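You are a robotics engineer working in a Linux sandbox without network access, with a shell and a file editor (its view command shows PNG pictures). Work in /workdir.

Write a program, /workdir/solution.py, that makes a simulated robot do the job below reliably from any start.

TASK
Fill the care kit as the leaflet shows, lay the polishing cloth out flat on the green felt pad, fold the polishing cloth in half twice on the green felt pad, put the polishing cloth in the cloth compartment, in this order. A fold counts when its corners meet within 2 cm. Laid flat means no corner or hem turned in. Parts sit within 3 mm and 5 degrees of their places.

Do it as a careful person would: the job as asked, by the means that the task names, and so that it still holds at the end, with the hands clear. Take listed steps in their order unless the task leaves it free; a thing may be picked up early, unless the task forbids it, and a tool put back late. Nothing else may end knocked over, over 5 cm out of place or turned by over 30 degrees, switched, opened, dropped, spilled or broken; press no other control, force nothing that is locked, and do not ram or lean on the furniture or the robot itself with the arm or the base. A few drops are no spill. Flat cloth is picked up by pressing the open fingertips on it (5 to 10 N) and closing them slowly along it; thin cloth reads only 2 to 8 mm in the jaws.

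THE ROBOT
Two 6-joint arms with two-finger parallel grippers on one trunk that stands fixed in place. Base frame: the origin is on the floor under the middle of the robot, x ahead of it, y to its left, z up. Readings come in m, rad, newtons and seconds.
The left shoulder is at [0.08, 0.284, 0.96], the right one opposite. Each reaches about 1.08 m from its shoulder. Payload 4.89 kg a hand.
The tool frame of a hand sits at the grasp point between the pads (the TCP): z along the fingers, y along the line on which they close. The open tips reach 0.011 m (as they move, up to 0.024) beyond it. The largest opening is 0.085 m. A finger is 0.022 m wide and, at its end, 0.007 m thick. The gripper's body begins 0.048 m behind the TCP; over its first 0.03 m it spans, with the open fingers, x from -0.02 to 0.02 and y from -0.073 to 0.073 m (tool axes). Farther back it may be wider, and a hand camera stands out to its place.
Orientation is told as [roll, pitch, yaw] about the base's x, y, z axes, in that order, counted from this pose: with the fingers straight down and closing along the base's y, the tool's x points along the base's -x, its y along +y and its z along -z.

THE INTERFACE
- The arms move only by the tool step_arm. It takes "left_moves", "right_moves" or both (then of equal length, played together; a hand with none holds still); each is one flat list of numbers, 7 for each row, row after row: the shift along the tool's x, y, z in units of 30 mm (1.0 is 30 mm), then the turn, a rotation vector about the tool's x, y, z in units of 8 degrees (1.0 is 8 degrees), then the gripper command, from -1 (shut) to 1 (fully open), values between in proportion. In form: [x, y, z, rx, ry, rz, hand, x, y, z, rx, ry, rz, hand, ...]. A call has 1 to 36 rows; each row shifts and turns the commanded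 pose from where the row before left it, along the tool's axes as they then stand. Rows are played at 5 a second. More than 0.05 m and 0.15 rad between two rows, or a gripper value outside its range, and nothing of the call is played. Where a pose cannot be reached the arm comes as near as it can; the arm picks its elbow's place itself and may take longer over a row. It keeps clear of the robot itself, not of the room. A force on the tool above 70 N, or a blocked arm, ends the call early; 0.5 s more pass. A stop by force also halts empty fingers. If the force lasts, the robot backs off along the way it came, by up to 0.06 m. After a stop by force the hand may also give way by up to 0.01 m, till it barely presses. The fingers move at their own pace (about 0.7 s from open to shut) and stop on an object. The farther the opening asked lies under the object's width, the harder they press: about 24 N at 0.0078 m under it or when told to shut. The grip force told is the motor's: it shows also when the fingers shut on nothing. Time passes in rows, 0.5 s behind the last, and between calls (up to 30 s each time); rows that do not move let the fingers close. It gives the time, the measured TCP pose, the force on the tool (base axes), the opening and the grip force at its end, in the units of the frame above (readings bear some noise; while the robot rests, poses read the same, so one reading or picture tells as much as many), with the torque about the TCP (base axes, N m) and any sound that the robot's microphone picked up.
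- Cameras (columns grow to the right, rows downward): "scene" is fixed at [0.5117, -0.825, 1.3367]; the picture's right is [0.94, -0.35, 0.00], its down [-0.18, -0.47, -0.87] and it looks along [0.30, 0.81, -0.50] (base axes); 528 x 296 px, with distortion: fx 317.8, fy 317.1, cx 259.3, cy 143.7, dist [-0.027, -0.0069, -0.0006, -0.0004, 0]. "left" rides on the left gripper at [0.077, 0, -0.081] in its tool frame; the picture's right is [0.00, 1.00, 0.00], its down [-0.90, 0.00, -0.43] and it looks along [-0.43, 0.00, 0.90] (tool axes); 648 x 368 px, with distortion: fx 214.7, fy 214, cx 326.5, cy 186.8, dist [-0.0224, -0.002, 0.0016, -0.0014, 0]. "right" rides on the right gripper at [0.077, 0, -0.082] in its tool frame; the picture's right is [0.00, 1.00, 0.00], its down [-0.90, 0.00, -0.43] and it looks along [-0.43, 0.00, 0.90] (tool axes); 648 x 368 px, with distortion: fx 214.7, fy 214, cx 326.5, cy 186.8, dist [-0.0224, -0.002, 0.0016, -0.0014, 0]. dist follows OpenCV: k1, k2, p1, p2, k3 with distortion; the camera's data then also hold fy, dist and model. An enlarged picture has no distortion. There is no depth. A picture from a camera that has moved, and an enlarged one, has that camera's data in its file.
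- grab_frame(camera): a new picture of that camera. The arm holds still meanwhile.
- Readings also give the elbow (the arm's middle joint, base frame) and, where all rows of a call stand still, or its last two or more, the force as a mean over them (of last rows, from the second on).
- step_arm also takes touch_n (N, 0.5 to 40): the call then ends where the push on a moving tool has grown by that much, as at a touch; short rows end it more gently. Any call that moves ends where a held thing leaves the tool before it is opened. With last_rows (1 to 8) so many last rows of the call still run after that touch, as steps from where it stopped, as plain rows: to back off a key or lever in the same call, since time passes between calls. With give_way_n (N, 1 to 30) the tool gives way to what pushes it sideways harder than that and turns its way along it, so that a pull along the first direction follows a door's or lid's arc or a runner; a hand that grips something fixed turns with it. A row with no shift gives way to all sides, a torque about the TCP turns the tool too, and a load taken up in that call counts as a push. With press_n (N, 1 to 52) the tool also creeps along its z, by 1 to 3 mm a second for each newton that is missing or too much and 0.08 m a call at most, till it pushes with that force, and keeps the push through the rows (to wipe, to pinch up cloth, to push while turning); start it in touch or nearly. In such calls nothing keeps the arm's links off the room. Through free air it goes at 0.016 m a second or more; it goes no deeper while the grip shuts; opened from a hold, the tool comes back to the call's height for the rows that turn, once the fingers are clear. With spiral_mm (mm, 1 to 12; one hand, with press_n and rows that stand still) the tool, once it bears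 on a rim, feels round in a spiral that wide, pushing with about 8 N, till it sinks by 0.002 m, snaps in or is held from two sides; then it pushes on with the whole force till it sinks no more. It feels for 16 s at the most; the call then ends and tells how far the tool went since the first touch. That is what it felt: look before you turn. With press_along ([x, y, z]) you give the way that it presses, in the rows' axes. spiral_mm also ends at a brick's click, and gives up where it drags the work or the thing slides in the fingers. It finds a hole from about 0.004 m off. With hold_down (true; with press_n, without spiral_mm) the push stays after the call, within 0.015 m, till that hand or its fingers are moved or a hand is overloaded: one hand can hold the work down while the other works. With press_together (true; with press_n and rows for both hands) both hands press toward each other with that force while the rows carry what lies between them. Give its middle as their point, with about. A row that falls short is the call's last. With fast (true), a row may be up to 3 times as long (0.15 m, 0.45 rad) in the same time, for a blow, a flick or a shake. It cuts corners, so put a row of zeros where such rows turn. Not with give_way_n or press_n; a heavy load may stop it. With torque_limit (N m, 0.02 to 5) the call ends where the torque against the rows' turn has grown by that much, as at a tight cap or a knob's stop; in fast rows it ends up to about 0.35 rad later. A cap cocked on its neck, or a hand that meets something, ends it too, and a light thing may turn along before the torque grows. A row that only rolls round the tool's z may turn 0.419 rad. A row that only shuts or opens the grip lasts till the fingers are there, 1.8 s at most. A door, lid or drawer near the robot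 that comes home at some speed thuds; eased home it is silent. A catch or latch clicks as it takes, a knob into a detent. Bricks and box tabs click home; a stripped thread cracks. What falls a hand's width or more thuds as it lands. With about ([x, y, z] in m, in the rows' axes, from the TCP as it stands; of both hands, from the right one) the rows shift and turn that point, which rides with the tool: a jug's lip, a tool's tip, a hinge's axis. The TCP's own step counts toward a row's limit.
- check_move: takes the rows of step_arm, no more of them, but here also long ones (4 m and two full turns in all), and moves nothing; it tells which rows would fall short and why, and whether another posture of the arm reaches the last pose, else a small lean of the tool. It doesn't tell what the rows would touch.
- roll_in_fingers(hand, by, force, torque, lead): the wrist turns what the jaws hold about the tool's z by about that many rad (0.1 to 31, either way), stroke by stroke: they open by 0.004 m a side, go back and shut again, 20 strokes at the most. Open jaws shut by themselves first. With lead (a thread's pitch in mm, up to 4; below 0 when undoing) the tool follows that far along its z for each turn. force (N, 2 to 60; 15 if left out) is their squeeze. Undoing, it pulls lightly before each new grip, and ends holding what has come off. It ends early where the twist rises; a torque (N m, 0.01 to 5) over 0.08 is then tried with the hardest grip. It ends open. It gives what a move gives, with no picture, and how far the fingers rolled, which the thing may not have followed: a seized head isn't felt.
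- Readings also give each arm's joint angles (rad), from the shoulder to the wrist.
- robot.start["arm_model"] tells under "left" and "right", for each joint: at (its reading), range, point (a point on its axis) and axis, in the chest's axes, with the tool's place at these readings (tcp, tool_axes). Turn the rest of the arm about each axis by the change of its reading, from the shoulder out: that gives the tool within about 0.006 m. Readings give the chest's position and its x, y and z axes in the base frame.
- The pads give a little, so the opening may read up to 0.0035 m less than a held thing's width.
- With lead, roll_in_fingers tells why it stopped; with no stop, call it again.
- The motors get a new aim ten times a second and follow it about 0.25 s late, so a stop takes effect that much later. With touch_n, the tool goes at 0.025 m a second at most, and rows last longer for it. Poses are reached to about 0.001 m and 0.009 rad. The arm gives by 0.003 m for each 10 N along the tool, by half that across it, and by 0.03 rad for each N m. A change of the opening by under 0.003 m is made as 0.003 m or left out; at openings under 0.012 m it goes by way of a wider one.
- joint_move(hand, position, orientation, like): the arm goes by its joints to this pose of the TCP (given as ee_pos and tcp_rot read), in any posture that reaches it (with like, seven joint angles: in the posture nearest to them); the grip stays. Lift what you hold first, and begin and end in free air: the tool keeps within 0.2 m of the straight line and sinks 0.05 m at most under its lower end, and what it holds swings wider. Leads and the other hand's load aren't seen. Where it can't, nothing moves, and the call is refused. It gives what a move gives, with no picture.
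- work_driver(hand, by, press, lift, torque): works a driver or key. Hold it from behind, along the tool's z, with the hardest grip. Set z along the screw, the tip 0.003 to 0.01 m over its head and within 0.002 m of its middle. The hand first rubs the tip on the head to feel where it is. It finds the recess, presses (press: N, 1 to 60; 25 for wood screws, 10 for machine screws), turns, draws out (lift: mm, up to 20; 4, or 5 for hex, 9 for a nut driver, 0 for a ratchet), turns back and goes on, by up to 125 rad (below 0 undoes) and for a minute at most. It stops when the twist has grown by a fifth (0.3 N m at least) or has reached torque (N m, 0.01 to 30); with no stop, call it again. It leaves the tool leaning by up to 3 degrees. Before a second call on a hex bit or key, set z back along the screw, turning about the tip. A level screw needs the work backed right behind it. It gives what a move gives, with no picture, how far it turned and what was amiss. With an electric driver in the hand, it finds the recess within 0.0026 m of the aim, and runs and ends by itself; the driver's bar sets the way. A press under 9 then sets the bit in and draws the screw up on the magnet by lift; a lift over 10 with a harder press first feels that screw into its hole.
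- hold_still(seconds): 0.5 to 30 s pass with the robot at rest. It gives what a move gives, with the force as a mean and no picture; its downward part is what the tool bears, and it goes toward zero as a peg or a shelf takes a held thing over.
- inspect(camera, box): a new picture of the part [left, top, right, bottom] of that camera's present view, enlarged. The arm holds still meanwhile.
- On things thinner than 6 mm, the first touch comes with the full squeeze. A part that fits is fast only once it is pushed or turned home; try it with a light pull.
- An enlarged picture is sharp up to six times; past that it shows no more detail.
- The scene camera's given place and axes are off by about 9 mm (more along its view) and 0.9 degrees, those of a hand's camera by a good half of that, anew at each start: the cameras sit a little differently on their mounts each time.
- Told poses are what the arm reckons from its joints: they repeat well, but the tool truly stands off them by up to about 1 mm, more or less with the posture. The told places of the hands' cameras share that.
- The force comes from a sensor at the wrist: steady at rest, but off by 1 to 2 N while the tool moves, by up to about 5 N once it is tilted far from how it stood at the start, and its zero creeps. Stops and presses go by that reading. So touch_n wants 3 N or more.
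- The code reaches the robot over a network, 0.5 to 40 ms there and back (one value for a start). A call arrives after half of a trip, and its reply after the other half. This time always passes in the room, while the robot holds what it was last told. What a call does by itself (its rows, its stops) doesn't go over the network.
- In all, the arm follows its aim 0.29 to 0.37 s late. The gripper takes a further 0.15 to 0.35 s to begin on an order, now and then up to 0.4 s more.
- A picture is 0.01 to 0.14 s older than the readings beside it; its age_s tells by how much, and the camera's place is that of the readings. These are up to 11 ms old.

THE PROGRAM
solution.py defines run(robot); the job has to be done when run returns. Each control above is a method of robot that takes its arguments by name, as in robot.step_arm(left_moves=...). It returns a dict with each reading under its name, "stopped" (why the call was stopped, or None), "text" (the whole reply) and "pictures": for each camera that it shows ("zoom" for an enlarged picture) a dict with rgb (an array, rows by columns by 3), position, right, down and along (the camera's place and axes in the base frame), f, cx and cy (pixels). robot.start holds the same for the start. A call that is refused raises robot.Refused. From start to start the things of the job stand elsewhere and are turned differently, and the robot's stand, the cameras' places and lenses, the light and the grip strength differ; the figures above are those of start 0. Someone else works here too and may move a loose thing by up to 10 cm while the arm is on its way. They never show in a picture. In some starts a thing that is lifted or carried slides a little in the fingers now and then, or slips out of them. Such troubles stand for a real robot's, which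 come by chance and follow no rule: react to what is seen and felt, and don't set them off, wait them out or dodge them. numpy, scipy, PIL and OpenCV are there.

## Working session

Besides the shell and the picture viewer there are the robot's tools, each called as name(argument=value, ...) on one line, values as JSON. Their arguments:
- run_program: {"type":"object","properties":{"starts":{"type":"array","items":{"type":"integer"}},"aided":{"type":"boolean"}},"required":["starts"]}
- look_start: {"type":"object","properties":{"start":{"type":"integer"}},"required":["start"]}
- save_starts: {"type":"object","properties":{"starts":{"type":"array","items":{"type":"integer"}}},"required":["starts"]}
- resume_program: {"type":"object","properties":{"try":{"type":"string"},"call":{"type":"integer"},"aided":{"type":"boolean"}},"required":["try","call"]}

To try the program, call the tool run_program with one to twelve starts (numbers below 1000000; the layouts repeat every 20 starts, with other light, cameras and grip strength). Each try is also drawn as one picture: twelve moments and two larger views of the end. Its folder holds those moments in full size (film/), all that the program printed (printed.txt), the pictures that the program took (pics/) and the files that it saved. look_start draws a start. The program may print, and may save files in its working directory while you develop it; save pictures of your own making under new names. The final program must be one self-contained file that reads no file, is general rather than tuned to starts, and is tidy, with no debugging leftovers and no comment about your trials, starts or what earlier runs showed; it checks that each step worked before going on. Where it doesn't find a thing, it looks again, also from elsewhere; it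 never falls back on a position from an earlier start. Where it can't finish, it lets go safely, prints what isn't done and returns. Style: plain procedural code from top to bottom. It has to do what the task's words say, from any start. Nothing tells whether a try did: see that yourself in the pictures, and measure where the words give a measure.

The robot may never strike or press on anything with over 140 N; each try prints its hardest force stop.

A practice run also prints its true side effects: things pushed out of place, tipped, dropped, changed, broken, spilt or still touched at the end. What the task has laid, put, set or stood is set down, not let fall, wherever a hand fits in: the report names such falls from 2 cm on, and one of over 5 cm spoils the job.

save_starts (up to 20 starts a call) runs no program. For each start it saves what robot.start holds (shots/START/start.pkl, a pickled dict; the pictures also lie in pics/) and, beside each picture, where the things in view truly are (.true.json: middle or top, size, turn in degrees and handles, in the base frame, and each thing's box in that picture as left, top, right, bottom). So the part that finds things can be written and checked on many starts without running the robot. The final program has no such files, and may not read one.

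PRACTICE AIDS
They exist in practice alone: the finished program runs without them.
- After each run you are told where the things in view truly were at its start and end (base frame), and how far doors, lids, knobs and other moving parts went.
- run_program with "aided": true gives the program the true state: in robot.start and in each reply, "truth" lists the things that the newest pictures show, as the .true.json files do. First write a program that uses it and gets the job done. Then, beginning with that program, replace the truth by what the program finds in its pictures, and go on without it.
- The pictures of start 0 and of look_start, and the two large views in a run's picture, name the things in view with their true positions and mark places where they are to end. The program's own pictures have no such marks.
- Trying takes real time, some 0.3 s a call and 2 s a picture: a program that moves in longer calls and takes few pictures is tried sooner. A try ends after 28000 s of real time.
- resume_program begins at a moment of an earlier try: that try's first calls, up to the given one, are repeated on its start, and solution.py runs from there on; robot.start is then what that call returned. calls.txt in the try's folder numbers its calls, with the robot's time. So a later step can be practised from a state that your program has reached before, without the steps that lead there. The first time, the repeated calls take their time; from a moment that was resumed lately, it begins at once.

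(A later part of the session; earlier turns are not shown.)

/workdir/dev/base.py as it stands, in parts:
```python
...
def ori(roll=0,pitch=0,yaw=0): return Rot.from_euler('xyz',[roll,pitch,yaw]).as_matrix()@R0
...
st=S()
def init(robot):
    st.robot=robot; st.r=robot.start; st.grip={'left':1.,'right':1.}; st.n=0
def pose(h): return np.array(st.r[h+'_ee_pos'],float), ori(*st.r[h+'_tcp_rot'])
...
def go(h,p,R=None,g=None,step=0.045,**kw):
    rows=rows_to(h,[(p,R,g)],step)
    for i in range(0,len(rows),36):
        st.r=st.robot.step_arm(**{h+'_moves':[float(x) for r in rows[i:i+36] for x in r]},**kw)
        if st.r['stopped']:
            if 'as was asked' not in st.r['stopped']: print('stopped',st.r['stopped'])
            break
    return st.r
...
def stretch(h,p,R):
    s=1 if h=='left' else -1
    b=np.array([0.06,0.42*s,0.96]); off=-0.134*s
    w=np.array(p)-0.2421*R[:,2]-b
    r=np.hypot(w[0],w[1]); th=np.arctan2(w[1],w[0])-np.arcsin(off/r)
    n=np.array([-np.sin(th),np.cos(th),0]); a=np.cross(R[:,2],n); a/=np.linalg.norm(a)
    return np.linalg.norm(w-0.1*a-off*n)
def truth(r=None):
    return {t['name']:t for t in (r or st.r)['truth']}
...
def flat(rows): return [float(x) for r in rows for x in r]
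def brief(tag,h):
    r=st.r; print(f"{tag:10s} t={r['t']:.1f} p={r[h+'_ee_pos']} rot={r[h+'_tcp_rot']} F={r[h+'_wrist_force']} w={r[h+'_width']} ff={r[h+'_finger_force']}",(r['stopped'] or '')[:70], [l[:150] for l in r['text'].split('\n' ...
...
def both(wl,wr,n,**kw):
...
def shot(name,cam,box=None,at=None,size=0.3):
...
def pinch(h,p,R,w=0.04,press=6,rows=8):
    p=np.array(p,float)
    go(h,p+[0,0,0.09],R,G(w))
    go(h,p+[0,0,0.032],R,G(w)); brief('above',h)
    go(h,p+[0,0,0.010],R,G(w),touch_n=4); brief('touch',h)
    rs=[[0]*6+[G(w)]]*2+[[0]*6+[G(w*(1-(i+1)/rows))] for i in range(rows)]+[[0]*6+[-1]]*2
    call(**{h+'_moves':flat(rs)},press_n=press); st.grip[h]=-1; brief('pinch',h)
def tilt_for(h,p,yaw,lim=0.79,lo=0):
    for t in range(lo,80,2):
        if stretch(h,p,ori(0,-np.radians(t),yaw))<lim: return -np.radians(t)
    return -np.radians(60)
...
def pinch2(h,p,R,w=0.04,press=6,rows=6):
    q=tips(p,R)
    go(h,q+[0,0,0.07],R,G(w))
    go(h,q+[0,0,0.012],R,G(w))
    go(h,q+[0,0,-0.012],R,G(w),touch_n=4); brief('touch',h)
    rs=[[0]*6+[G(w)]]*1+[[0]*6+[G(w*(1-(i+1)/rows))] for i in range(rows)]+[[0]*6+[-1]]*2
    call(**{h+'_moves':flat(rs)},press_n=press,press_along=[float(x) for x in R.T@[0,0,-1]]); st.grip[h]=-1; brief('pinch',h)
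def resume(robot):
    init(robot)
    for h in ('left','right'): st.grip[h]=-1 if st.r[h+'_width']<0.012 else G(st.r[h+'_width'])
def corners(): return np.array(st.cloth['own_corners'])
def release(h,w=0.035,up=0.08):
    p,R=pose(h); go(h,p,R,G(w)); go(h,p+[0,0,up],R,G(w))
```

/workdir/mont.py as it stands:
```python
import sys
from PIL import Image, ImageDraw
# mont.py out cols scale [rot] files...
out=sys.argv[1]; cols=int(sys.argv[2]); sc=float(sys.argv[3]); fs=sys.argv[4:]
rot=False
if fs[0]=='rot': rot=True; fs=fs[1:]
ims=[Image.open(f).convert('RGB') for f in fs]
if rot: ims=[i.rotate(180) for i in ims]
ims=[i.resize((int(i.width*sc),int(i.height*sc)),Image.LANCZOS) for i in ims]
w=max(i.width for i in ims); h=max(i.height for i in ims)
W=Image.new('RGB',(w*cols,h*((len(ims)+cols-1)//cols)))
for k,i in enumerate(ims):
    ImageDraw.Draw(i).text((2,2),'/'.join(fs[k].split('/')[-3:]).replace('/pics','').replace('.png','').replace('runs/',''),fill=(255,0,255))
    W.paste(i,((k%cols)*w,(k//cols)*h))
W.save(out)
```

run_program(starts=[3], aided=true)

```text
start 3: the program ran to its end; ended at 59 s after 26 calls; force stops 0; side effects: polishing cloth is still touched; picture: runs/006_start3/film.png
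truly, at the start (base frame, m): cork block middle [0.653, -0.134, 0.755], turned -90.0 degrees; wax tin middle [0.653, -0.056, 0.756], turned 169.0 degrees; wax brush middle [0.694, -0.377, 0.77], turned 8.0 degrees; oil bottle middle [0.668, -0.221, 0.786], turned -110.0 degrees; yellow wax stick middle [0.636, -0.363, 0.771], turned -131.0 degrees; red wax stick middle [0.735, -0.537, 0.771], turned -172.0 degrees; black wax stick middle [0.673, -0.459, 0.771], turned -133.0 degrees; polishing cloth middle [0.787, 0.511, 0.757], its own corners [[0.694, 0.546, 0.741], [0.695, 0.467, 0.749], [0.872, 0.515, 0.741], [0.86, 0.607, 0.743]], 28% lying open; green felt pad top [0.795, 0.165, 0.743], turned -90.0 degrees; cloth compartment top [0.862, -0.15, 0.746], turned -90.0 degrees; care kit tray middle [0.862, -0.22, 0.757], turned -90.0 degrees
truly, at the end (base frame, m): cork block middle [0.653, -0.134, 0.755], turned -90.0 degrees; wax tin middle [0.653, -0.056, 0.756], turned 169.0 degrees; wax brush middle [0.694, -0.377, 0.77], turned 8.0 degrees; oil bottle middle [0.668, -0.221, 0.786], turned -110.0 degrees; yellow wax stick middle [0.636, -0.363, 0.771], turned -131.0 degrees; red wax stick middle [0.735, -0.537, 0.771], turned -172.0 degrees; black wax stick middle [0.673, -0.459, 0.771], turned -133.0 degrees; polishing cloth middle [0.731, 0.177, 0.763], its own corners [[0.816, 0.212, 0.744], [0.655, 0.341, 0.743], [0.824, 0.174, 0.753], [0.676, 0.024, 0.765]], 33% lying open; green felt pad top [0.795, 0.165, 0.743], turned -90.0 degrees; cloth compartment top [0.862, -0.15, 0.746], turned -90.0 degrees; care kit tray middle [0.862, -0.22, 0.757], turned -90.0 degrees
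touch      t=4.4 p=[0.7133, 0.4753, 0.7646] rot=[0.002, 0.0, 0.441] F=[-0.6, -0.1, 1.0] w=0.04 ff=0.0 stopped in row 1 (left hand): the force on the tool changed by as much []
pinch      t=12.8 p=[0.7141, 0.4763, 0.7659] rot=[0.0, -0.002, 0.445] F=[-1.4, 0.2, 6.5] w=0.0022 ff=13.3  []
    b0 [[0.73, 0.222, 0.744], [0.739, 0.414, 0.776], [0.73, 0.164, 0.762], [0.832, 0.054, 0.746]] 0.796 0.37
touch      t=37.0 p=[0.8304, 0.0725, 0.7664] rot=[-0.003, -0.103, 1.006] F=[0.5, -0.1, 1.5] w=0.0403 ff=0.0 stopped in row 1 (right hand): the force on the tool changed by as muc []
pinch      t=45.4 p=[0.831, 0.0726, 0.7679] rot=[0.004, -0.11, 1.0] F=[-1.2, -0.1, 7.3] w=0.0022 ff=13.0  []
up         t=48.5 p=[0.845, 0.026, 0.967] rot=[-0.002, -0.494, 0.902] F=[0.4, 0.6, -0.6] w=0.0022 ff=12.8  []
    b1 [[0.803, 0.207, 0.755], [0.837, 0.332, 0.953], [0.835, 0.166, 0.789], [0.845, 0.025, 0.957]] 0.976 0.27
    b2 [[0.802, 0.206, 0.755], [0.837, 0.332, 0.953], [0.835, 0.166, 0.789], [0.845, 0.025, 0.957]] 0.976 0.27
up         t=50.7 p=[0.8447, 0.0253, 0.9687] rot=[-0.002, -0.494, 0.902] F=[0.2, 0.1, -0.8] w=0.0022 ff=13.3  []
up         t=50.7 p=[0.8451, 0.3302, 0.9699] rot=[0.0, -0.1, -1.201] F=[-0.1, -0.7, -0.4] w=0.0022 ff=12.9  []
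    b3 [[0.806, 0.212, 0.759], [0.838, 0.348, 0.954], [0.833, 0.174, 0.791], [0.844, 0.025, 0.959]] 0.976 0.27
    b4 [[0.816, 0.212, 0.744], [0.655, 0.341, 0.743], [0.824, 0.174, 0.753], [0.676, 0.024, 0.765]] 0.817 0.33
5
```

```bash
cd /workdir; P=runs/006_start3; python3 mont.py v/a.png 3 0.8 $P/b{0,1,2,3,4}.png; cat $P/calls.txt | tr '\n' ';'
```

```text
1 1.9 s step_arm;2 3.0 s step_arm;3 4.4 s step_arm;4 12.8 s step_arm;5 14.2 s step_arm;6 17.3 s step_arm;7 20.3 s step_arm;8 22.4 s hold_still;9 23.8 s step_arm;10 28.6 s step_arm;11 32.1 s step_arm;12 32.2 s inspect;13 33.6 s step_arm;14 35.5 s step_arm;15 37.0 s step_arm;16 45.4 s step_arm;17 48.5 s step_arm;18 48.5 s inspect;19 48.5 s grab_frame;20 50.7 s step_arm;21 50.7 s grab_frame;22 54.4 s step_arm;23 55.6 s step_arm;24 56.6 s step_arm;25 59.1 s step_arm;26 59.1 s inspect;
```

View /workdir/v/a.png

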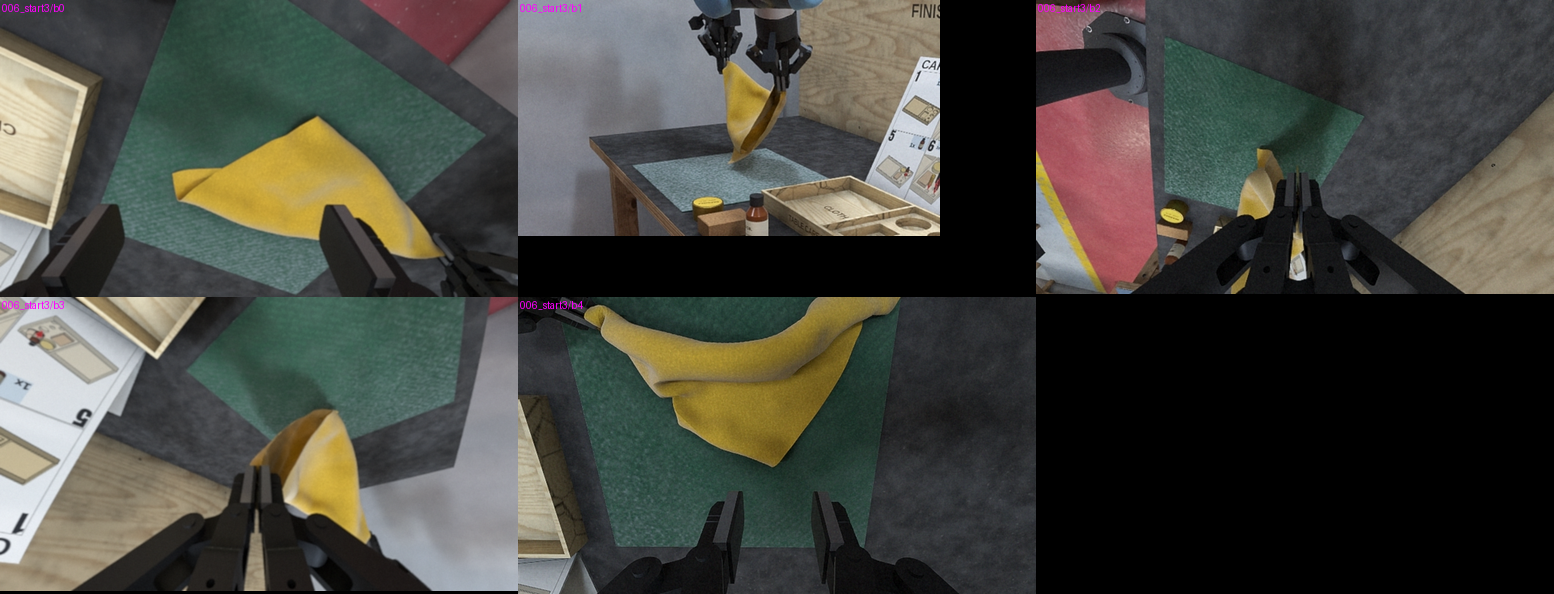

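```bash
cd /workdir; pip list 2>/dev/null | tr '\n' ' ' | tr -s ' '; which gcc g++ cc; cat > dev/e5.py <<'E'
def run(robot):
    resume(robot); t0=time.time()
    P=np.array([0.795,0.165,0.743])
    shot('c0','right',[176,60,526,300])
    c=corners(); yaw=0.5
    p=np.r_[c[2][:2]+0.02*np.array([np.cos(yaw),np.sin(yaw)]),0.743]
    RR=ori(0,tilt_for('right',p,yaw),yaw)
    pinch2('right',p,RR,rows=8); print(time.time()-t0)
    RR=ori(0,-0.6,0.7); RL=ori(0,-0.3,-0.7)
    both([([P[0]+0.0,P[1]+0.12,1.08],RL,-1)],[([P[0]+0.0,P[1]-0.11,1.08],RR,-1)],[12]); brief('up','right')
    shot('c1','scene',at=[P[0],P[1],0.9],size=0.5)
    for d in (0.245,0.255,0.265):
        both([([P[0],P[1]+d/2,1.08],RL,-1)],[([P[0],P[1]-d/2,1.08],RR,-1)],[1]); brief('up','right'); brief('up','left')
        if abs(st.r['left_wrist_force'][1])>2.5: break
    shot('c2','scene',at=[P[0],P[1],0.9],size=0.5); print(time.time()-t0)
    d-=0.005
    RR2=ori(0,-0.3,0.78); RL2=ori(0,-0.1,-0.78)
    way=[(0.17,1.06,0,5),(0.14,1.0,0,3),(-0.125,0.775,1,14)]
    both([([P[0]+x,P[1]+d/2,z],RL2 if k else RL,-1) for x,z,k,n in way],[([P[0]+x,P[1]-d/2,z],RR2 if k else RR,-1) for x,z,k,n in way],[w[3] for w in way]); brief('down','right')
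    shot('c3','scene',at=[P[0],P[1],0.8],size=0.5)
    release('right'); release('left',up=0.15)
    go('right',[P[0]-0.15,P[1]-0.3,1.0],ori())
    go('left',[P[0]+0.02,P[1],0.95],ori(0,0.2,0))
    shot('c4','left',[176,40,476,300]); print(time.time()-t0)
E
cat dev/base.py dev/e5.py > solution.py
```

```text
which: no gcc in (/usr/local/sbin:/usr/local/bin:/usr/sbin:/usr/bin:/sbin:/bin)
which: no g++ in (/usr/local/sbin:/usr/local/bin:/usr/sbin:/usr/bin:/sbin:/bin)
which: no cc in (/usr/local/sbin:/usr/local/bin:/usr/sbin:/usr/bin:/sbin:/bin)
```

resume_program(try="runs/006_start3", call=12, aided=true)

```text
start 3: the program crashed; ended at 45 s after 6 calls; force stops 0; side effects: polishing cloth is still touched; picture: runs/007_start3/film.png
truly, at the start (base frame, m): cork block middle [0.653, -0.134, 0.755], turned -90.0 degrees; wax tin middle [0.653, -0.056, 0.756], turned 169.0 degrees; wax brush middle [0.694, -0.377, 0.77], turned 8.0 degrees; oil bottle middle [0.668, -0.221, 0.786], turned -110.0 degrees; yellow wax stick middle [0.636, -0.363, 0.771], turned -131.0 degrees; red wax stick middle [0.735, -0.537, 0.771], turned -172.0 degrees; black wax stick middle [0.673, -0.459, 0.771], turned -133.0 degrees; polishing cloth middle [0.787, 0.511, 0.757], its own corners [[0.694, 0.546, 0.741], [0.695, 0.467, 0.749], [0.872, 0.515, 0.741], [0.86, 0.607, 0.743]], 28% lying open; green felt pad top [0.795, 0.165, 0.743], turned -90.0 degrees; cloth compartment top [0.862, -0.15, 0.746], turned -90.0 degrees; care kit tray middle [0.862, -0.22, 0.757], turned -90.0 degrees
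truly, at the end (base frame, m): cork block middle [0.653, -0.134, 0.755], turned -90.0 degrees; wax tin middle [0.653, -0.056, 0.756], turned 169.0 degrees; wax brush middle [0.694, -0.377, 0.77], turned 8.0 degrees; oil bottle middle [0.668, -0.221, 0.786], turned -110.0 degrees; yellow wax stick middle [0.636, -0.363, 0.771], turned -131.0 degrees; red wax stick middle [0.735, -0.537, 0.771], turned -172.0 degrees; black wax stick middle [0.673, -0.459, 0.771], turned -133.0 degrees; polishing cloth middle [0.821, 0.121, 1.055], its own corners [[0.784, 0.097, 1.022], [0.782, 0.295, 1.06], [0.782, 0.047, 1.044], [0.853, 0.062, 0.943]], 22% lying open; green felt pad top [0.795, 0.165, 0.743], turned -90.0 degrees; cloth compartment top [0.862, -0.15, 0.746], turned -90.0 degrees
    c0 [[0.73, 0.222, 0.744], [0.739, 0.414, 0.776], [0.73, 0.164, 0.762], [0.832, 0.054, 0.746]] 0.796 0.37
touch      t=37.2 p=[0.7465, 0.1731, 0.7678] rot=[0.002, -0.07, 0.499] F=[-0.4, -0.4, 1.9] w=0.0403 ff=0.3 stopped in row 1 (right hand): the force on the tool changed by as muc []
pinch      t=42.4 p=[0.7461, 0.1746, 0.7689] rot=[-0.004, -0.073, 0.499] F=[-1.3, 2.1, 5.6] w=0.0029 ff=39.1  []
40.58225917816162
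up         t=45.5 p=[0.7964, 0.0537, 1.0768] rot=[0.009, -0.6, 0.696] F=[-0.1, 1.6, -0.8] w=0.0029 ff=38.9  []
Traceback (most recent call last):
  File "solution.py", line 118, in run
    shot('c1','scene',at=[P[0],P[1],0.9],size=0.5)
    ~~~~^^^^^^^^^^^^^^^^^^^^^^^^^^^^^^^^^^^^^^^^^^
  File "solution.py", line 69, in shot
    if cam=='scene': pic=st.robot.start['pictures'].get('scene') or st.scene
                                                                    ^^^^^^^^
AttributeError: 'S' object has no attribute 'scene'
```

```bash
cd /workdir; python3 - <<'E'
s=open('dev/base.py').read()
s=s.replace("""        if cam=='scene': pic=st.robot.start['pictures'].get('scene') or st.scene""","""        if cam=='scene':
            if not hasattr(st,'scene'): st.scene=st.robot.start['pictures'].get('scene') or st.robot.grab_frame(camera='scene')['pictures']['scene']
            pic=st.scene""")
open('dev/base.py','w').write(s)
from PIL import Image
im=Image.open('runs/007_start3/film.png'); print(im.size); im.crop((0,610,1280,990)).save('v/a.png')
E
python3 -c "import mujoco" ; python3 -c "import numba"; python3 -c "import torch"; python3 -c "import sklearn"; python3 -c "import matplotlib"
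```

```text
(1280, 1000)Traceback (most recent call last):
  File "<string>", line 1, in <module>
    import numba
ModuleNotFoundError: No module named 'numba'
Traceback (most recent call last):
  File "<string>", line 1, in <module>
    import torch
ModuleNotFoundError: No module named 'torch'
Traceback (most recent call last):
  File "<string>", line 1, in <module>
    import sklearn
ModuleNotFoundError: No module named 'sklearn'
Traceback (most recent call last):
  File "<string>", line 1, in <module>
    import matplotlib
ModuleNotFoundError: No module named 'matplotlib'
```

View /workdir/v/a.png

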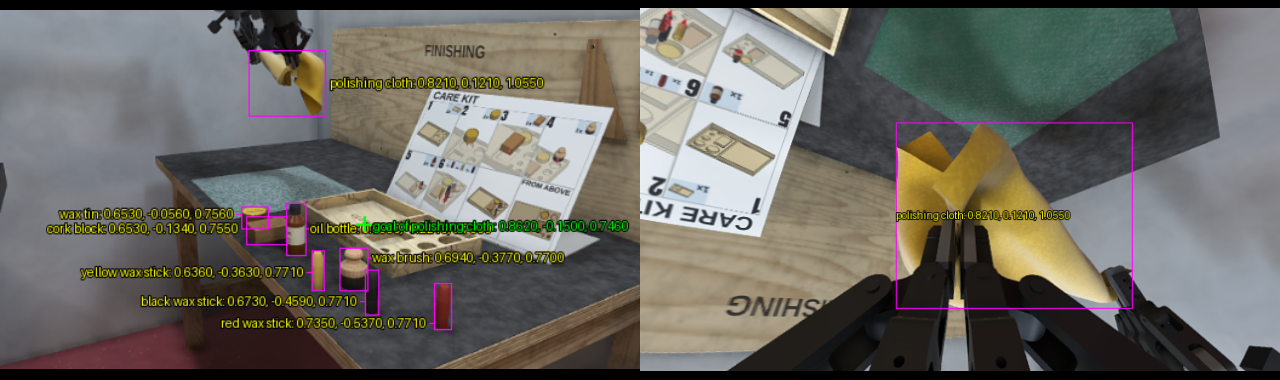

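```bash
cd /workdir
cat > dev/e6.py <<'E'
def run(robot):
    init(robot); t0=time.time()
    T=truth(); c=np.array(T['polishing cloth']['own_corners']); m=np.array(T['polishing cloth']['centre']); P=np.array(T['green felt pad']['top'])
    d=(m-c[1])[:2]; d/=np.linalg.norm(d); yaw=np.arctan2(d[1],d[0])
    p=np.r_[c[1][:2]+d*0.018,0.74]
    pinch('left',p,ori(0,tilt_for('left',p,yaw),yaw),w=0.035,rows=7)
    go('left',p+[0,0,0.2])
    H=np.array([P[0]-0.05,P[1]+0.1,1.15])
    both([(H,ori(),-1)],[([H[0]-0.04,H[1]-0.25,1.04],ori(0,-1.15,1.4),1)],[14])
    go('left',H-[0,0,0.06],step=0.02)
    for k,y in enumerate((0,0.8,1.57,2.3)):
        go('left',H-[0,0,0.06],ori(0,0,y))
        shot(f'h{k}','right',[196,40,456,330])
        if k==0: shot('top','left',[226,60,426,300])
    brief('end','left');brief('end','right');print(time.time()-t0)
E
cat dev/base.py dev/e6.py > solution.py
```

```text
(no output)
```

run_program(starts=[1,4,6,9], aided=true)

```text
start 1: the program ran to its end; ended at 26 s after 16 calls; force stops 0; side effects: polishing cloth is still touched; picture: runs/008_start1/film.png
truly, at the start (base frame, m): cork block middle [0.743, -0.076, 0.755], turned -88.0 degrees; wax tin middle [0.747, -0.001, 0.756], turned 93.0 degrees; wax brush middle [0.668, -0.162, 0.77], turned -174.0 degrees; oil bottle middle [0.734, -0.317, 0.786], turned 154.0 degrees; yellow wax stick middle [0.839, -0.391, 0.771], turned 150.0 degrees; red wax stick middle [0.675, -0.275, 0.771], turned -86.0 degrees; black wax stick middle [0.673, -0.094, 0.771], turned -63.0 degrees; polishing cloth middle [0.89, 0.503, 0.758], its own corners [[0.814, 0.563, 0.756], [0.79, 0.495, 0.749], [0.984, 0.458, 0.741], [0.955, 0.592, 0.741]], 27% lying open;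 green felt pad top [0.845, 0.215, 0.743], turned -90.0 degrees; cloth compartment top [0.912, -0.1, 0.746], turned -90.0 degrees
truly, at the end (base frame, m): cork block middle [0.743, -0.076, 0.755], turned -88.0 degrees; wax tin middle [0.747, -0.001, 0.756], turned 93.0 degrees; wax brush middle [0.668, -0.162, 0.77], turned -174.0 degrees; oil bottle middle [0.734, -0.317, 0.786], turned 154.0 degrees; yellow wax stick middle [0.839, -0.391, 0.771], turned 150.0 degrees; red wax stick middle [0.675, -0.275, 0.771], turned -86.0 degrees; black wax stick middle [0.673, -0.094, 0.771], turned -63.0 degrees; polishing cloth middle [0.773, 0.334, 0.952], its own corners [[0.784, 0.334, 0.868], [0.813, 0.31, 1.058], [0.808, 0.356, 0.888], [0.727, 0.354, 0.785]], 14% lying open; green felt pad top [0.845, 0.215, 0.743], turned -90.0 degrees; cloth compartment top [0.912, -0.1, 0.746], turned -90.0 degrees; care kit tray middle [0.912, -0.17, 0.757], turned -90.0 degrees
above      t=3.1 p=[0.8081, 0.4966, 0.7714] rot=[0.002, -0.007, 0.079] F=[0.8, -0.3, 0.5] w=0.0357 ff=0.0  []
touch      t=4.4 p=[0.8087, 0.4971, 0.764] rot=[0.004, -0.009, 0.079] F=[-0.2, 0.3, 1.6] w=0.0357 ff=0.3 stopped in row 1 (left hand): the force on the tool changed by as much []
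pinch      t=13.4 p=[0.8089, 0.4972, 0.7652] rot=[-0.002, -0.009, 0.082] F=[0.5, 1.2, 5.8] w=0.0041 ff=3.9  []
    h0 [[0.82, 0.32, 0.87], [0.777, 0.304, 1.059], [0.81, 0.283, 0.888], [0.872, 0.339, 0.787]] 1.085 0.15
    top [[0.82, 0.32, 0.87], [0.777, 0.304, 1.059], [0.81, 0.283, 0.888], [0.872, 0.339, 0.787]] 1.085 0.15
    h1 [[0.81, 0.328, 0.869], [0.791, 0.295, 1.06], [0.833, 0.304, 0.889], [0.831, 0.389, 0.788]] 1.085 0.15
    h2 [[0.797, 0.335, 0.87], [0.805, 0.298, 1.06], [0.831, 0.337, 0.889], [0.768, 0.389, 0.787]] 1.087 0.14
    h3 [[0.784, 0.334, 0.868], [0.813, 0.31, 1.058], [0.808, 0.356, 0.888], [0.727, 0.354, 0.785]] 1.085 0.14
end        t=26.4 p=[0.7952, 0.3151, 1.0896] rot=[-0.004, 0.0, 2.3] F=[0.2, 0.2, -0.4] w=0.002 ff=32.4  []
end        t=26.4 p=[0.7544, 0.0646, 1.0405] rot=[-0.004, -1.151, 1.405] F=[-0.4, -1.1, -0.8] w=0.0853 ff=0.1  []
80.46274900436401

start 4: the program ran to its end; ended at 21 s after 16 calls; force stops 0; side effects: polishing cloth is still touched; picture: runs/008_start4/film.png
truly, at the start (base frame, m): cork block middle [0.689, -0.104, 0.755], turned -93.0 degrees; wax tin middle [0.712, -0.344, 0.756], turned 77.0 degrees; wax brush middle [0.627, -0.329, 0.77], turned -93.0 degrees; oil bottle middle [0.614, -0.265, 0.786], turned -2.0 degrees; yellow wax stick middle [0.714, -0.506, 0.771], turned -4.0 degrees; red wax stick middle [0.717, -0.261, 0.771], turned 30.0 degrees; black wax stick middle [0.898, -0.5, 0.771], turned -16.0 degrees; polishing cloth middle [0.872, 0.438, 0.757], its own corners [[0.802, 0.449, 0.741], [0.786, 0.383, 0.749], [0.955, 0.456, 0.741], [0.882, 0.538, 0.741]], 25% lying open; green felt pad top [0.795, 0.115, 0.743], turned -90.0 degrees; cloth compartment top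 [0.862, -0.2, 0.746], turned -90.0 degrees; care kit tray middle [0.862, -0.27, 0.757], turned -90.0 degrees
truly, at the end (base frame, m): cork block middle [0.689, -0.104, 0.755], turned -93.0 degrees; wax tin middle [0.712, -0.344, 0.756], turned 77.0 degrees; wax brush middle [0.627, -0.329, 0.77], turned -93.0 degrees; oil bottle middle [0.614, -0.265, 0.786], turned -2.0 degrees; yellow wax stick middle [0.714, -0.506, 0.771], turned -4.0 degrees; red wax stick middle [0.717, -0.261, 0.771], turned 30.0 degrees; black wax stick middle [0.898, -0.5, 0.771], turned -16.0 degrees; polishing cloth middle [0.739, 0.239, 0.91], its own corners [[0.811, 0.257, 0.859], [0.755, 0.205, 1.067], [0.747, 0.214, 0.851], [0.724, 0.282, 0.744]], 15% lying open; green felt pad top [0.795, 0.115, 0.743], turned -90.0 degrees; cloth compartment top [0.862, -0.2, 0.746], turned -90.0 degrees; care kit tray middle [0.862, -0.27, 0.757], turned -90.0 degrees
above      t=3.9 p=[0.8014, 0.3929, 0.7719] rot=[0.0, -0.004, 0.569] F=[0.4, -0.8, 0.4] w=0.0348 ff=0.1  []
touch      t=5.2 p=[0.8015, 0.3929, 0.7651] rot=[0.0, -0.006, 0.569] F=[0.6, -0.2, 1.5] w=0.0352 ff=0.3 stopped in row 1 (left hand): the force on the tool changed by as much []
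pinch      t=8.4 p=[0.8014, 0.393, 0.7658] rot=[-0.002, -0.004, 0.572] F=[-0.9, -0.8, 5.9] w=0.0024 ff=7.5  []
    h0 [[0.723, 0.156, 0.857], [0.728, 0.215, 1.068], [0.743, 0.23, 0.852], [0.834, 0.212, 0.744]] 1.092 0.16
    top [[0.722, 0.156, 0.857], [0.728, 0.215, 1.068], [0.744, 0.23, 0.852], [0.834, 0.212, 0.744]] 1.092 0.16
    h1 [[0.784, 0.155, 0.859], [0.734, 0.204, 1.069], [0.739, 0.217, 0.851], [0.813, 0.243, 0.744]] 1.092 0.15
    h2 [[0.82, 0.201, 0.86], [0.746, 0.2, 1.069], [0.744, 0.213, 0.852], [0.772, 0.281, 0.744]] 1.092 0.16
    h3 [[0.811, 0.257, 0.859], [0.755, 0.205, 1.067], [0.747, 0.214, 0.851], [0.724, 0.282, 0.744]] 1.091 0.15
end        t=21.0 p=[0.7452, 0.2149, 1.089] rot=[-0.003, 0.0, 2.304] F=[0.6, 0.0, 0.4] w=0.0028 ff=7.8  []
end        t=21.0 p=[0.7044, -0.0353, 1.0396] rot=[-0.004, -1.15, 1.4] F=[-0.2, -2.2, 1.5] w=0.0852 ff=0.0  []
53.41434836387634

start 6: the program ran to its end; ended at 22 s after 16 calls; force stops 0; side effects: polishing cloth is still touched; picture: runs/008_start6/film.png
truly, at the start (base frame, m): cork block middle [0.671, -0.163, 0.755], turned -71.0 degrees; wax tin middle [0.676, -0.055, 0.756], turned -82.0 degrees; wax brush middle [0.715, -0.524, 0.77], turned -51.0 degrees; oil bottle middle [0.717, -0.283, 0.786], turned 118.0 degrees; yellow wax stick middle [0.636, -0.459, 0.771], turned 116.0 degrees; red wax stick middle [0.653, -0.281, 0.771], turned -88.0 degrees; black wax stick middle [0.652, -0.358, 0.771], turned -99.0 degrees; polishing cloth middle [0.813, 0.548, 0.755], its own corners [[0.731, 0.549, 0.741], [0.729, 0.48, 0.75], [0.919, 0.574, 0.741], [0.802, 0.639, 0.741]], 29% lying open; green felt pad top [0.795, 0.165, 0.743], turned -90.0 degrees; cloth compartment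 top [0.862, -0.15, 0.746], turned -90.0 degrees; care kit tray middle [0.862, -0.22, 0.757], turned -90.0 degrees
truly, at the end (base frame, m): cork block middle [0.671, -0.163, 0.755], turned -71.0 degrees; wax tin middle [0.676, -0.055, 0.756], turned -82.0 degrees; wax brush middle [0.715, -0.524, 0.77], turned -51.0 degrees; oil bottle middle [0.717, -0.283, 0.786], turned 118.0 degrees; yellow wax stick middle [0.636, -0.459, 0.771], turned 116.0 degrees; red wax stick middle [0.653, -0.281, 0.771], turned -88.0 degrees; black wax stick middle [0.652, -0.358, 0.771], turned -99.0 degrees; polishing cloth middle [0.738, 0.286, 0.916], its own corners [[0.751, 0.211, 0.868], [0.757, 0.252, 1.068], [0.756, 0.237, 0.865], [0.71, 0.316, 0.744]], 11% lying open; green felt pad top [0.795, 0.165, 0.743], turned -90.0 degrees; cloth compartment top [0.862, -0.15, 0.746], turned -90.0 degrees; care kit tray middle [0.862, -0.22, 0.757], turned -90.0 degrees
above      t=3.4 p=[0.7429, 0.4909, 0.7717] rot=[-0.002, 0.0, 0.682] F=[-0.2, -0.7, 1.2] w=0.0351 ff=0.0  []
touch      t=4.6 p=[0.743, 0.491, 0.7659] rot=[0.0, 0.0, 0.682] F=[0.6, -0.2, 2.4] w=0.0357 ff=0.3 stopped in row 1 (left hand): the force on the tool changed by as much []
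pinch      t=9.3 p=[0.743, 0.4914, 0.7667] rot=[0.005, -0.007, 0.677] F=[0.4, 1.1, 5.1] w=0.0021 ff=26.6  []
    h0 [[0.7, 0.297, 0.868], [0.726, 0.266, 1.069], [0.716, 0.276, 0.863], [0.811, 0.303, 0.744]] 1.095 0.11
    top [[0.7, 0.298, 0.868], [0.726, 0.266, 1.069], [0.717, 0.277, 0.863], [0.811, 0.303, 0.744]] 1.095 0.11
    h1 [[0.691, 0.255, 0.868], [0.732, 0.252, 1.069], [0.717, 0.253, 0.864], [0.8, 0.316, 0.744]] 1.095 0.11
    h2 [[0.714, 0.222, 0.868], [0.745, 0.247, 1.069], [0.735, 0.237, 0.865], [0.752, 0.328, 0.744]] 1.096 0.11
    h3 [[0.751, 0.211, 0.868], [0.757, 0.252, 1.068], [0.756, 0.237, 0.865], [0.71, 0.316, 0.744]] 1.095 0.11
end        t=22.4 p=[0.745, 0.2652, 1.0897] rot=[0.004, -0.002, 2.301] F=[-0.1, -0.1, 0.1] w=0.0021 ff=26.5  []
end        t=22.4 p=[0.7052, 0.0148, 1.0395] rot=[-0.004, -1.15, 1.402] F=[2.2, -3.0, -0.8] w=0.0852 ff=0.1  []
61.379650592803955

start 9: the program ran to its end; ended at 22 s after 16 calls; force stops 0; side effects: polishing cloth is still touched; picture: runs/008_start9/film.png
truly, at the start (base frame, m): cork block middle [0.683, -0.308, 0.755], turned -81.0 degrees; wax tin middle [0.653, -0.19, 0.756], turned -100.0 degrees; wax brush middle [0.663, -0.402, 0.77], turned 107.0 degrees; oil bottle middle [0.723, -0.177, 0.786], turned -174.0 degrees; yellow wax stick middle [0.704, -0.62, 0.771], turned 46.0 degrees; red wax stick middle [0.72, -0.23, 0.771], turned -95.0 degrees; black wax stick middle [0.698, -0.546, 0.771], turned -170.0 degrees; polishing cloth middle [0.758, 0.36, 0.756], its own corners [[0.654, 0.396, 0.743], [0.664, 0.324, 0.751], [0.854, 0.337, 0.741], [0.802, 0.465, 0.741]], 30% lying open; green felt pad top [0.795, 0.065, 0.743], turned -90.0 degrees; cloth compartment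 top [0.862, -0.25, 0.746], turned -90.0 degrees; care kit tray middle [0.862, -0.32, 0.757], turned -90.0 degrees
truly, at the end (base frame, m): cork block middle [0.683, -0.308, 0.755], turned -81.0 degrees; wax tin middle [0.653, -0.19, 0.756], turned -100.0 degrees; wax brush middle [0.663, -0.402, 0.77], turned 107.0 degrees; oil bottle middle [0.723, -0.177, 0.786], turned -174.0 degrees; yellow wax stick middle [0.704, -0.62, 0.771], turned 46.0 degrees; red wax stick middle [0.72, -0.23, 0.771], turned -95.0 degrees; black wax stick middle [0.698, -0.546, 0.771], turned -170.0 degrees; polishing cloth middle [0.731, 0.187, 0.913], its own corners [[0.807, 0.153, 0.86], [0.758, 0.15, 1.075], [0.796, 0.161, 0.864], [0.679, 0.187, 0.744]], 13% lying open; green felt pad top [0.795, 0.065, 0.743], turned -90.0 degrees; cloth compartment top [0.862, -0.25, 0.746], turned -90.0 degrees; care kit tray middle [0.862, -0.32, 0.757], turned -90.0 degrees
above      t=3.2 p=[0.681, 0.3305, 0.7718] rot=[-0.002, -0.002, 0.367] F=[-0.2, 0.1, 0.2] w=0.0356 ff=0.0  []
touch      t=4.5 p=[0.6816, 0.3309, 0.7639] rot=[0.005, 0.004, 0.367] F=[-0.1, 0.2, 2.0] w=0.0356 ff=0.0 stopped in row 1 (left hand): the force on the tool changed by as much []
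pinch      t=8.6 p=[0.6812, 0.3311, 0.7651] rot=[0.004, -0.003, 0.367] F=[-0.4, 0.1, 5.5] w=0.002 ff=33.7  []
    h0 [[0.694, 0.181, 0.862], [0.725, 0.164, 1.075], [0.707, 0.171, 0.86], [0.808, 0.205, 0.744]] 1.098 0.11
    top [[0.694, 0.18, 0.862], [0.725, 0.164, 1.075], [0.708, 0.17, 0.86], [0.808, 0.205, 0.744]] 1.098 0.11
    h1 [[0.7, 0.134, 0.861], [0.731, 0.151, 1.075], [0.715, 0.138, 0.86], [0.787, 0.224, 0.744]] 1.098 0.12
    h2 [[0.756, 0.111, 0.86], [0.745, 0.146, 1.075], [0.759, 0.125, 0.862], [0.724, 0.24, 0.744]] 1.098 0.12
    h3 [[0.807, 0.152, 0.861], [0.758, 0.15, 1.075], [0.796, 0.161, 0.864], [0.679, 0.188, 0.744]] 1.098 0.13
end        t=21.9 p=[0.7449, 0.1645, 1.0901] rot=[0.0, -0.005, 2.304] F=[0.1, 0.5, 0.6] w=0.0016 ff=34.0  []
end        t=21.9 p=[0.7053, -0.0854, 1.0407] rot=[0.005, -1.149, 1.393] F=[0.4, -0.1, 0.1] w=0.0852 ff=0.0  []
50.17192792892456
```

```bash
cd /workdir; python3 mont.py v/a.png 5 0.55 rot $(for s in 1 4 6 9; do ls runs/008_start$s/{h0,h1,h2,h3,top}.png; done)
```

```text
(no output)
```

View /workdir/v/a.png

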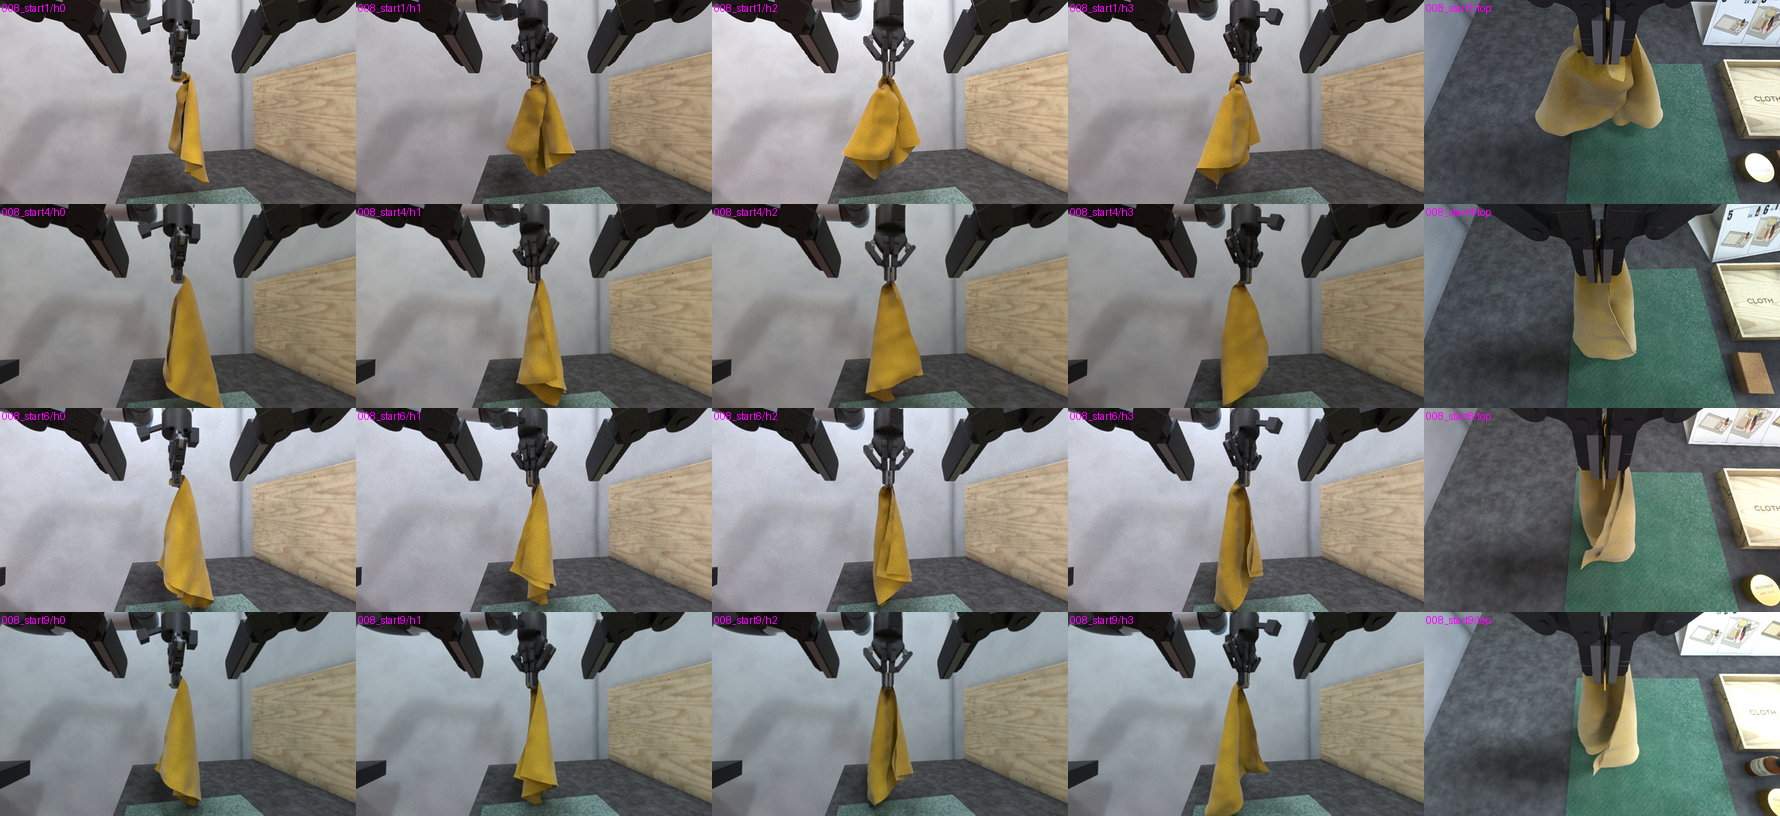

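```bash
cd /workdir
cat >> dev/base.py <<'E'
def proj(pic,P):
    P=np.asarray(P,float)-pic['position']
    z=P@pic['along']; x=P@pic['right']/z; y=P@pic['down']/z
    if 'dist' in pic:
        k1,k2,p1,p2,k3=pic['dist']; r2=x*x+y*y; k=1+k1*r2+k2*r2*r2+k3*r2**3
        x,y=x*k+2*p1*x*y+p2*(r2+2*x*x), y*k+p1*(r2+2*y*y)+2*p2*x*y
    return np.stack([pic['f']*x+pic['cx'],pic.get('fy',pic['f'])*y+pic['cy']],-1)
def topview(pic,c,half=0.25,z=0.744,res=0.001):
    g=np.arange(half,-half,-res); X,Y=np.meshgrid(c[0]+g,c[1]+g,indexing='ij')
    uv=proj(pic,np.stack([X,Y,np.full_like(X,z)],-1)).astype(np.float32)
    return cv2.remap(pic['rgb'],uv[...,0],uv[...,1],cv2.INTER_LINEAR)
def top(name,c,h='left',z=1.08,half=0.25,move=True):
    if move:
        x=c[0]-0.02
        while stretch(h,[x,c[1],z],ori())>0.80: x-=0.01
        go(h,[x,c[1],z],ori(),1)
    r=shot(name,h,[176,30,476,280]); im=topview(r['pictures']['zoom'],c,half)
    if hasattr(st,'cloth'):
        for i,q in enumerate(corners()):
            u=(int((c[1]+half-q[1])*1000),int((c[0]+half-q[0])*1000)); cv2.circle(im,u,4,(255,0,255),1); cv2.putText(im,str(i),(u[0]+5,u[1]),0,0.4,(255,0,255))
    cv2.imwrite(name+'_t.png',im[...,::-1]); return r
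def rz(a): return np.array([[np.cos(a),-np.sin(a)],[np.sin(a),np.cos(a)]])
E
cat > dev/e7.py <<'E'
def run(robot):
    init(robot); t0=time.time()
    T=truth(); c=np.array(T['polishing cloth']['own_corners']); m=np.array(T['polishing cloth']['centre']); P=np.array(T['green felt pad']['top'])
    mode={787:0,872:1,813:2,758:3}[int(round(m[0]*1000))]
    d=(m-c[1])[:2]; d/=np.linalg.norm(d); yaw=np.arctan2(d[1],d[0])
    if mode<2:
        p=np.r_[c[1][:2]+d*0.017,0.74]; pinch('left',p,ori(0,0,yaw-np.pi/2),w=0.035,rows=7); y2=0 if mode==0 else -np.pi+0.5
    else:
        p=np.r_[c[1][:2]+rz(-0.45)@d*0.055,0.74]; pinch('left',p,ori(0,0,yaw-0.5),w=0.03,rows=6); y2=0 if mode==2 else -1.5
    go('left',p+[0,0,0.2])
    H=np.array([P[0]-0.02,P[1]-0.12,1.13])
    both([(H+[0,0.1,0],ori(0,0,y2),-1)],[([H[0]-0.1,H[1]-0.25,1.04],ori(0,-1.15,1.2),1)],[20])
    go('left',H,step=0.02)
    shot('h0','right',[196,40,456,330])
    both([(H+[0,0.08,-0.08],ori(0,0,y2),-1),(H+[0,0.33,-0.33],ori(0,0,y2),-1),(H+[0,0.38,-0.355],ori(0,0,y2),-1)],[(*pose('right'),1)]*3,[4,12,2])
    release('left')
    top('t0',P+[0,0.08,0])
E
cat dev/base.py dev/e7.py > solution.py
```

```text
(no output)
```

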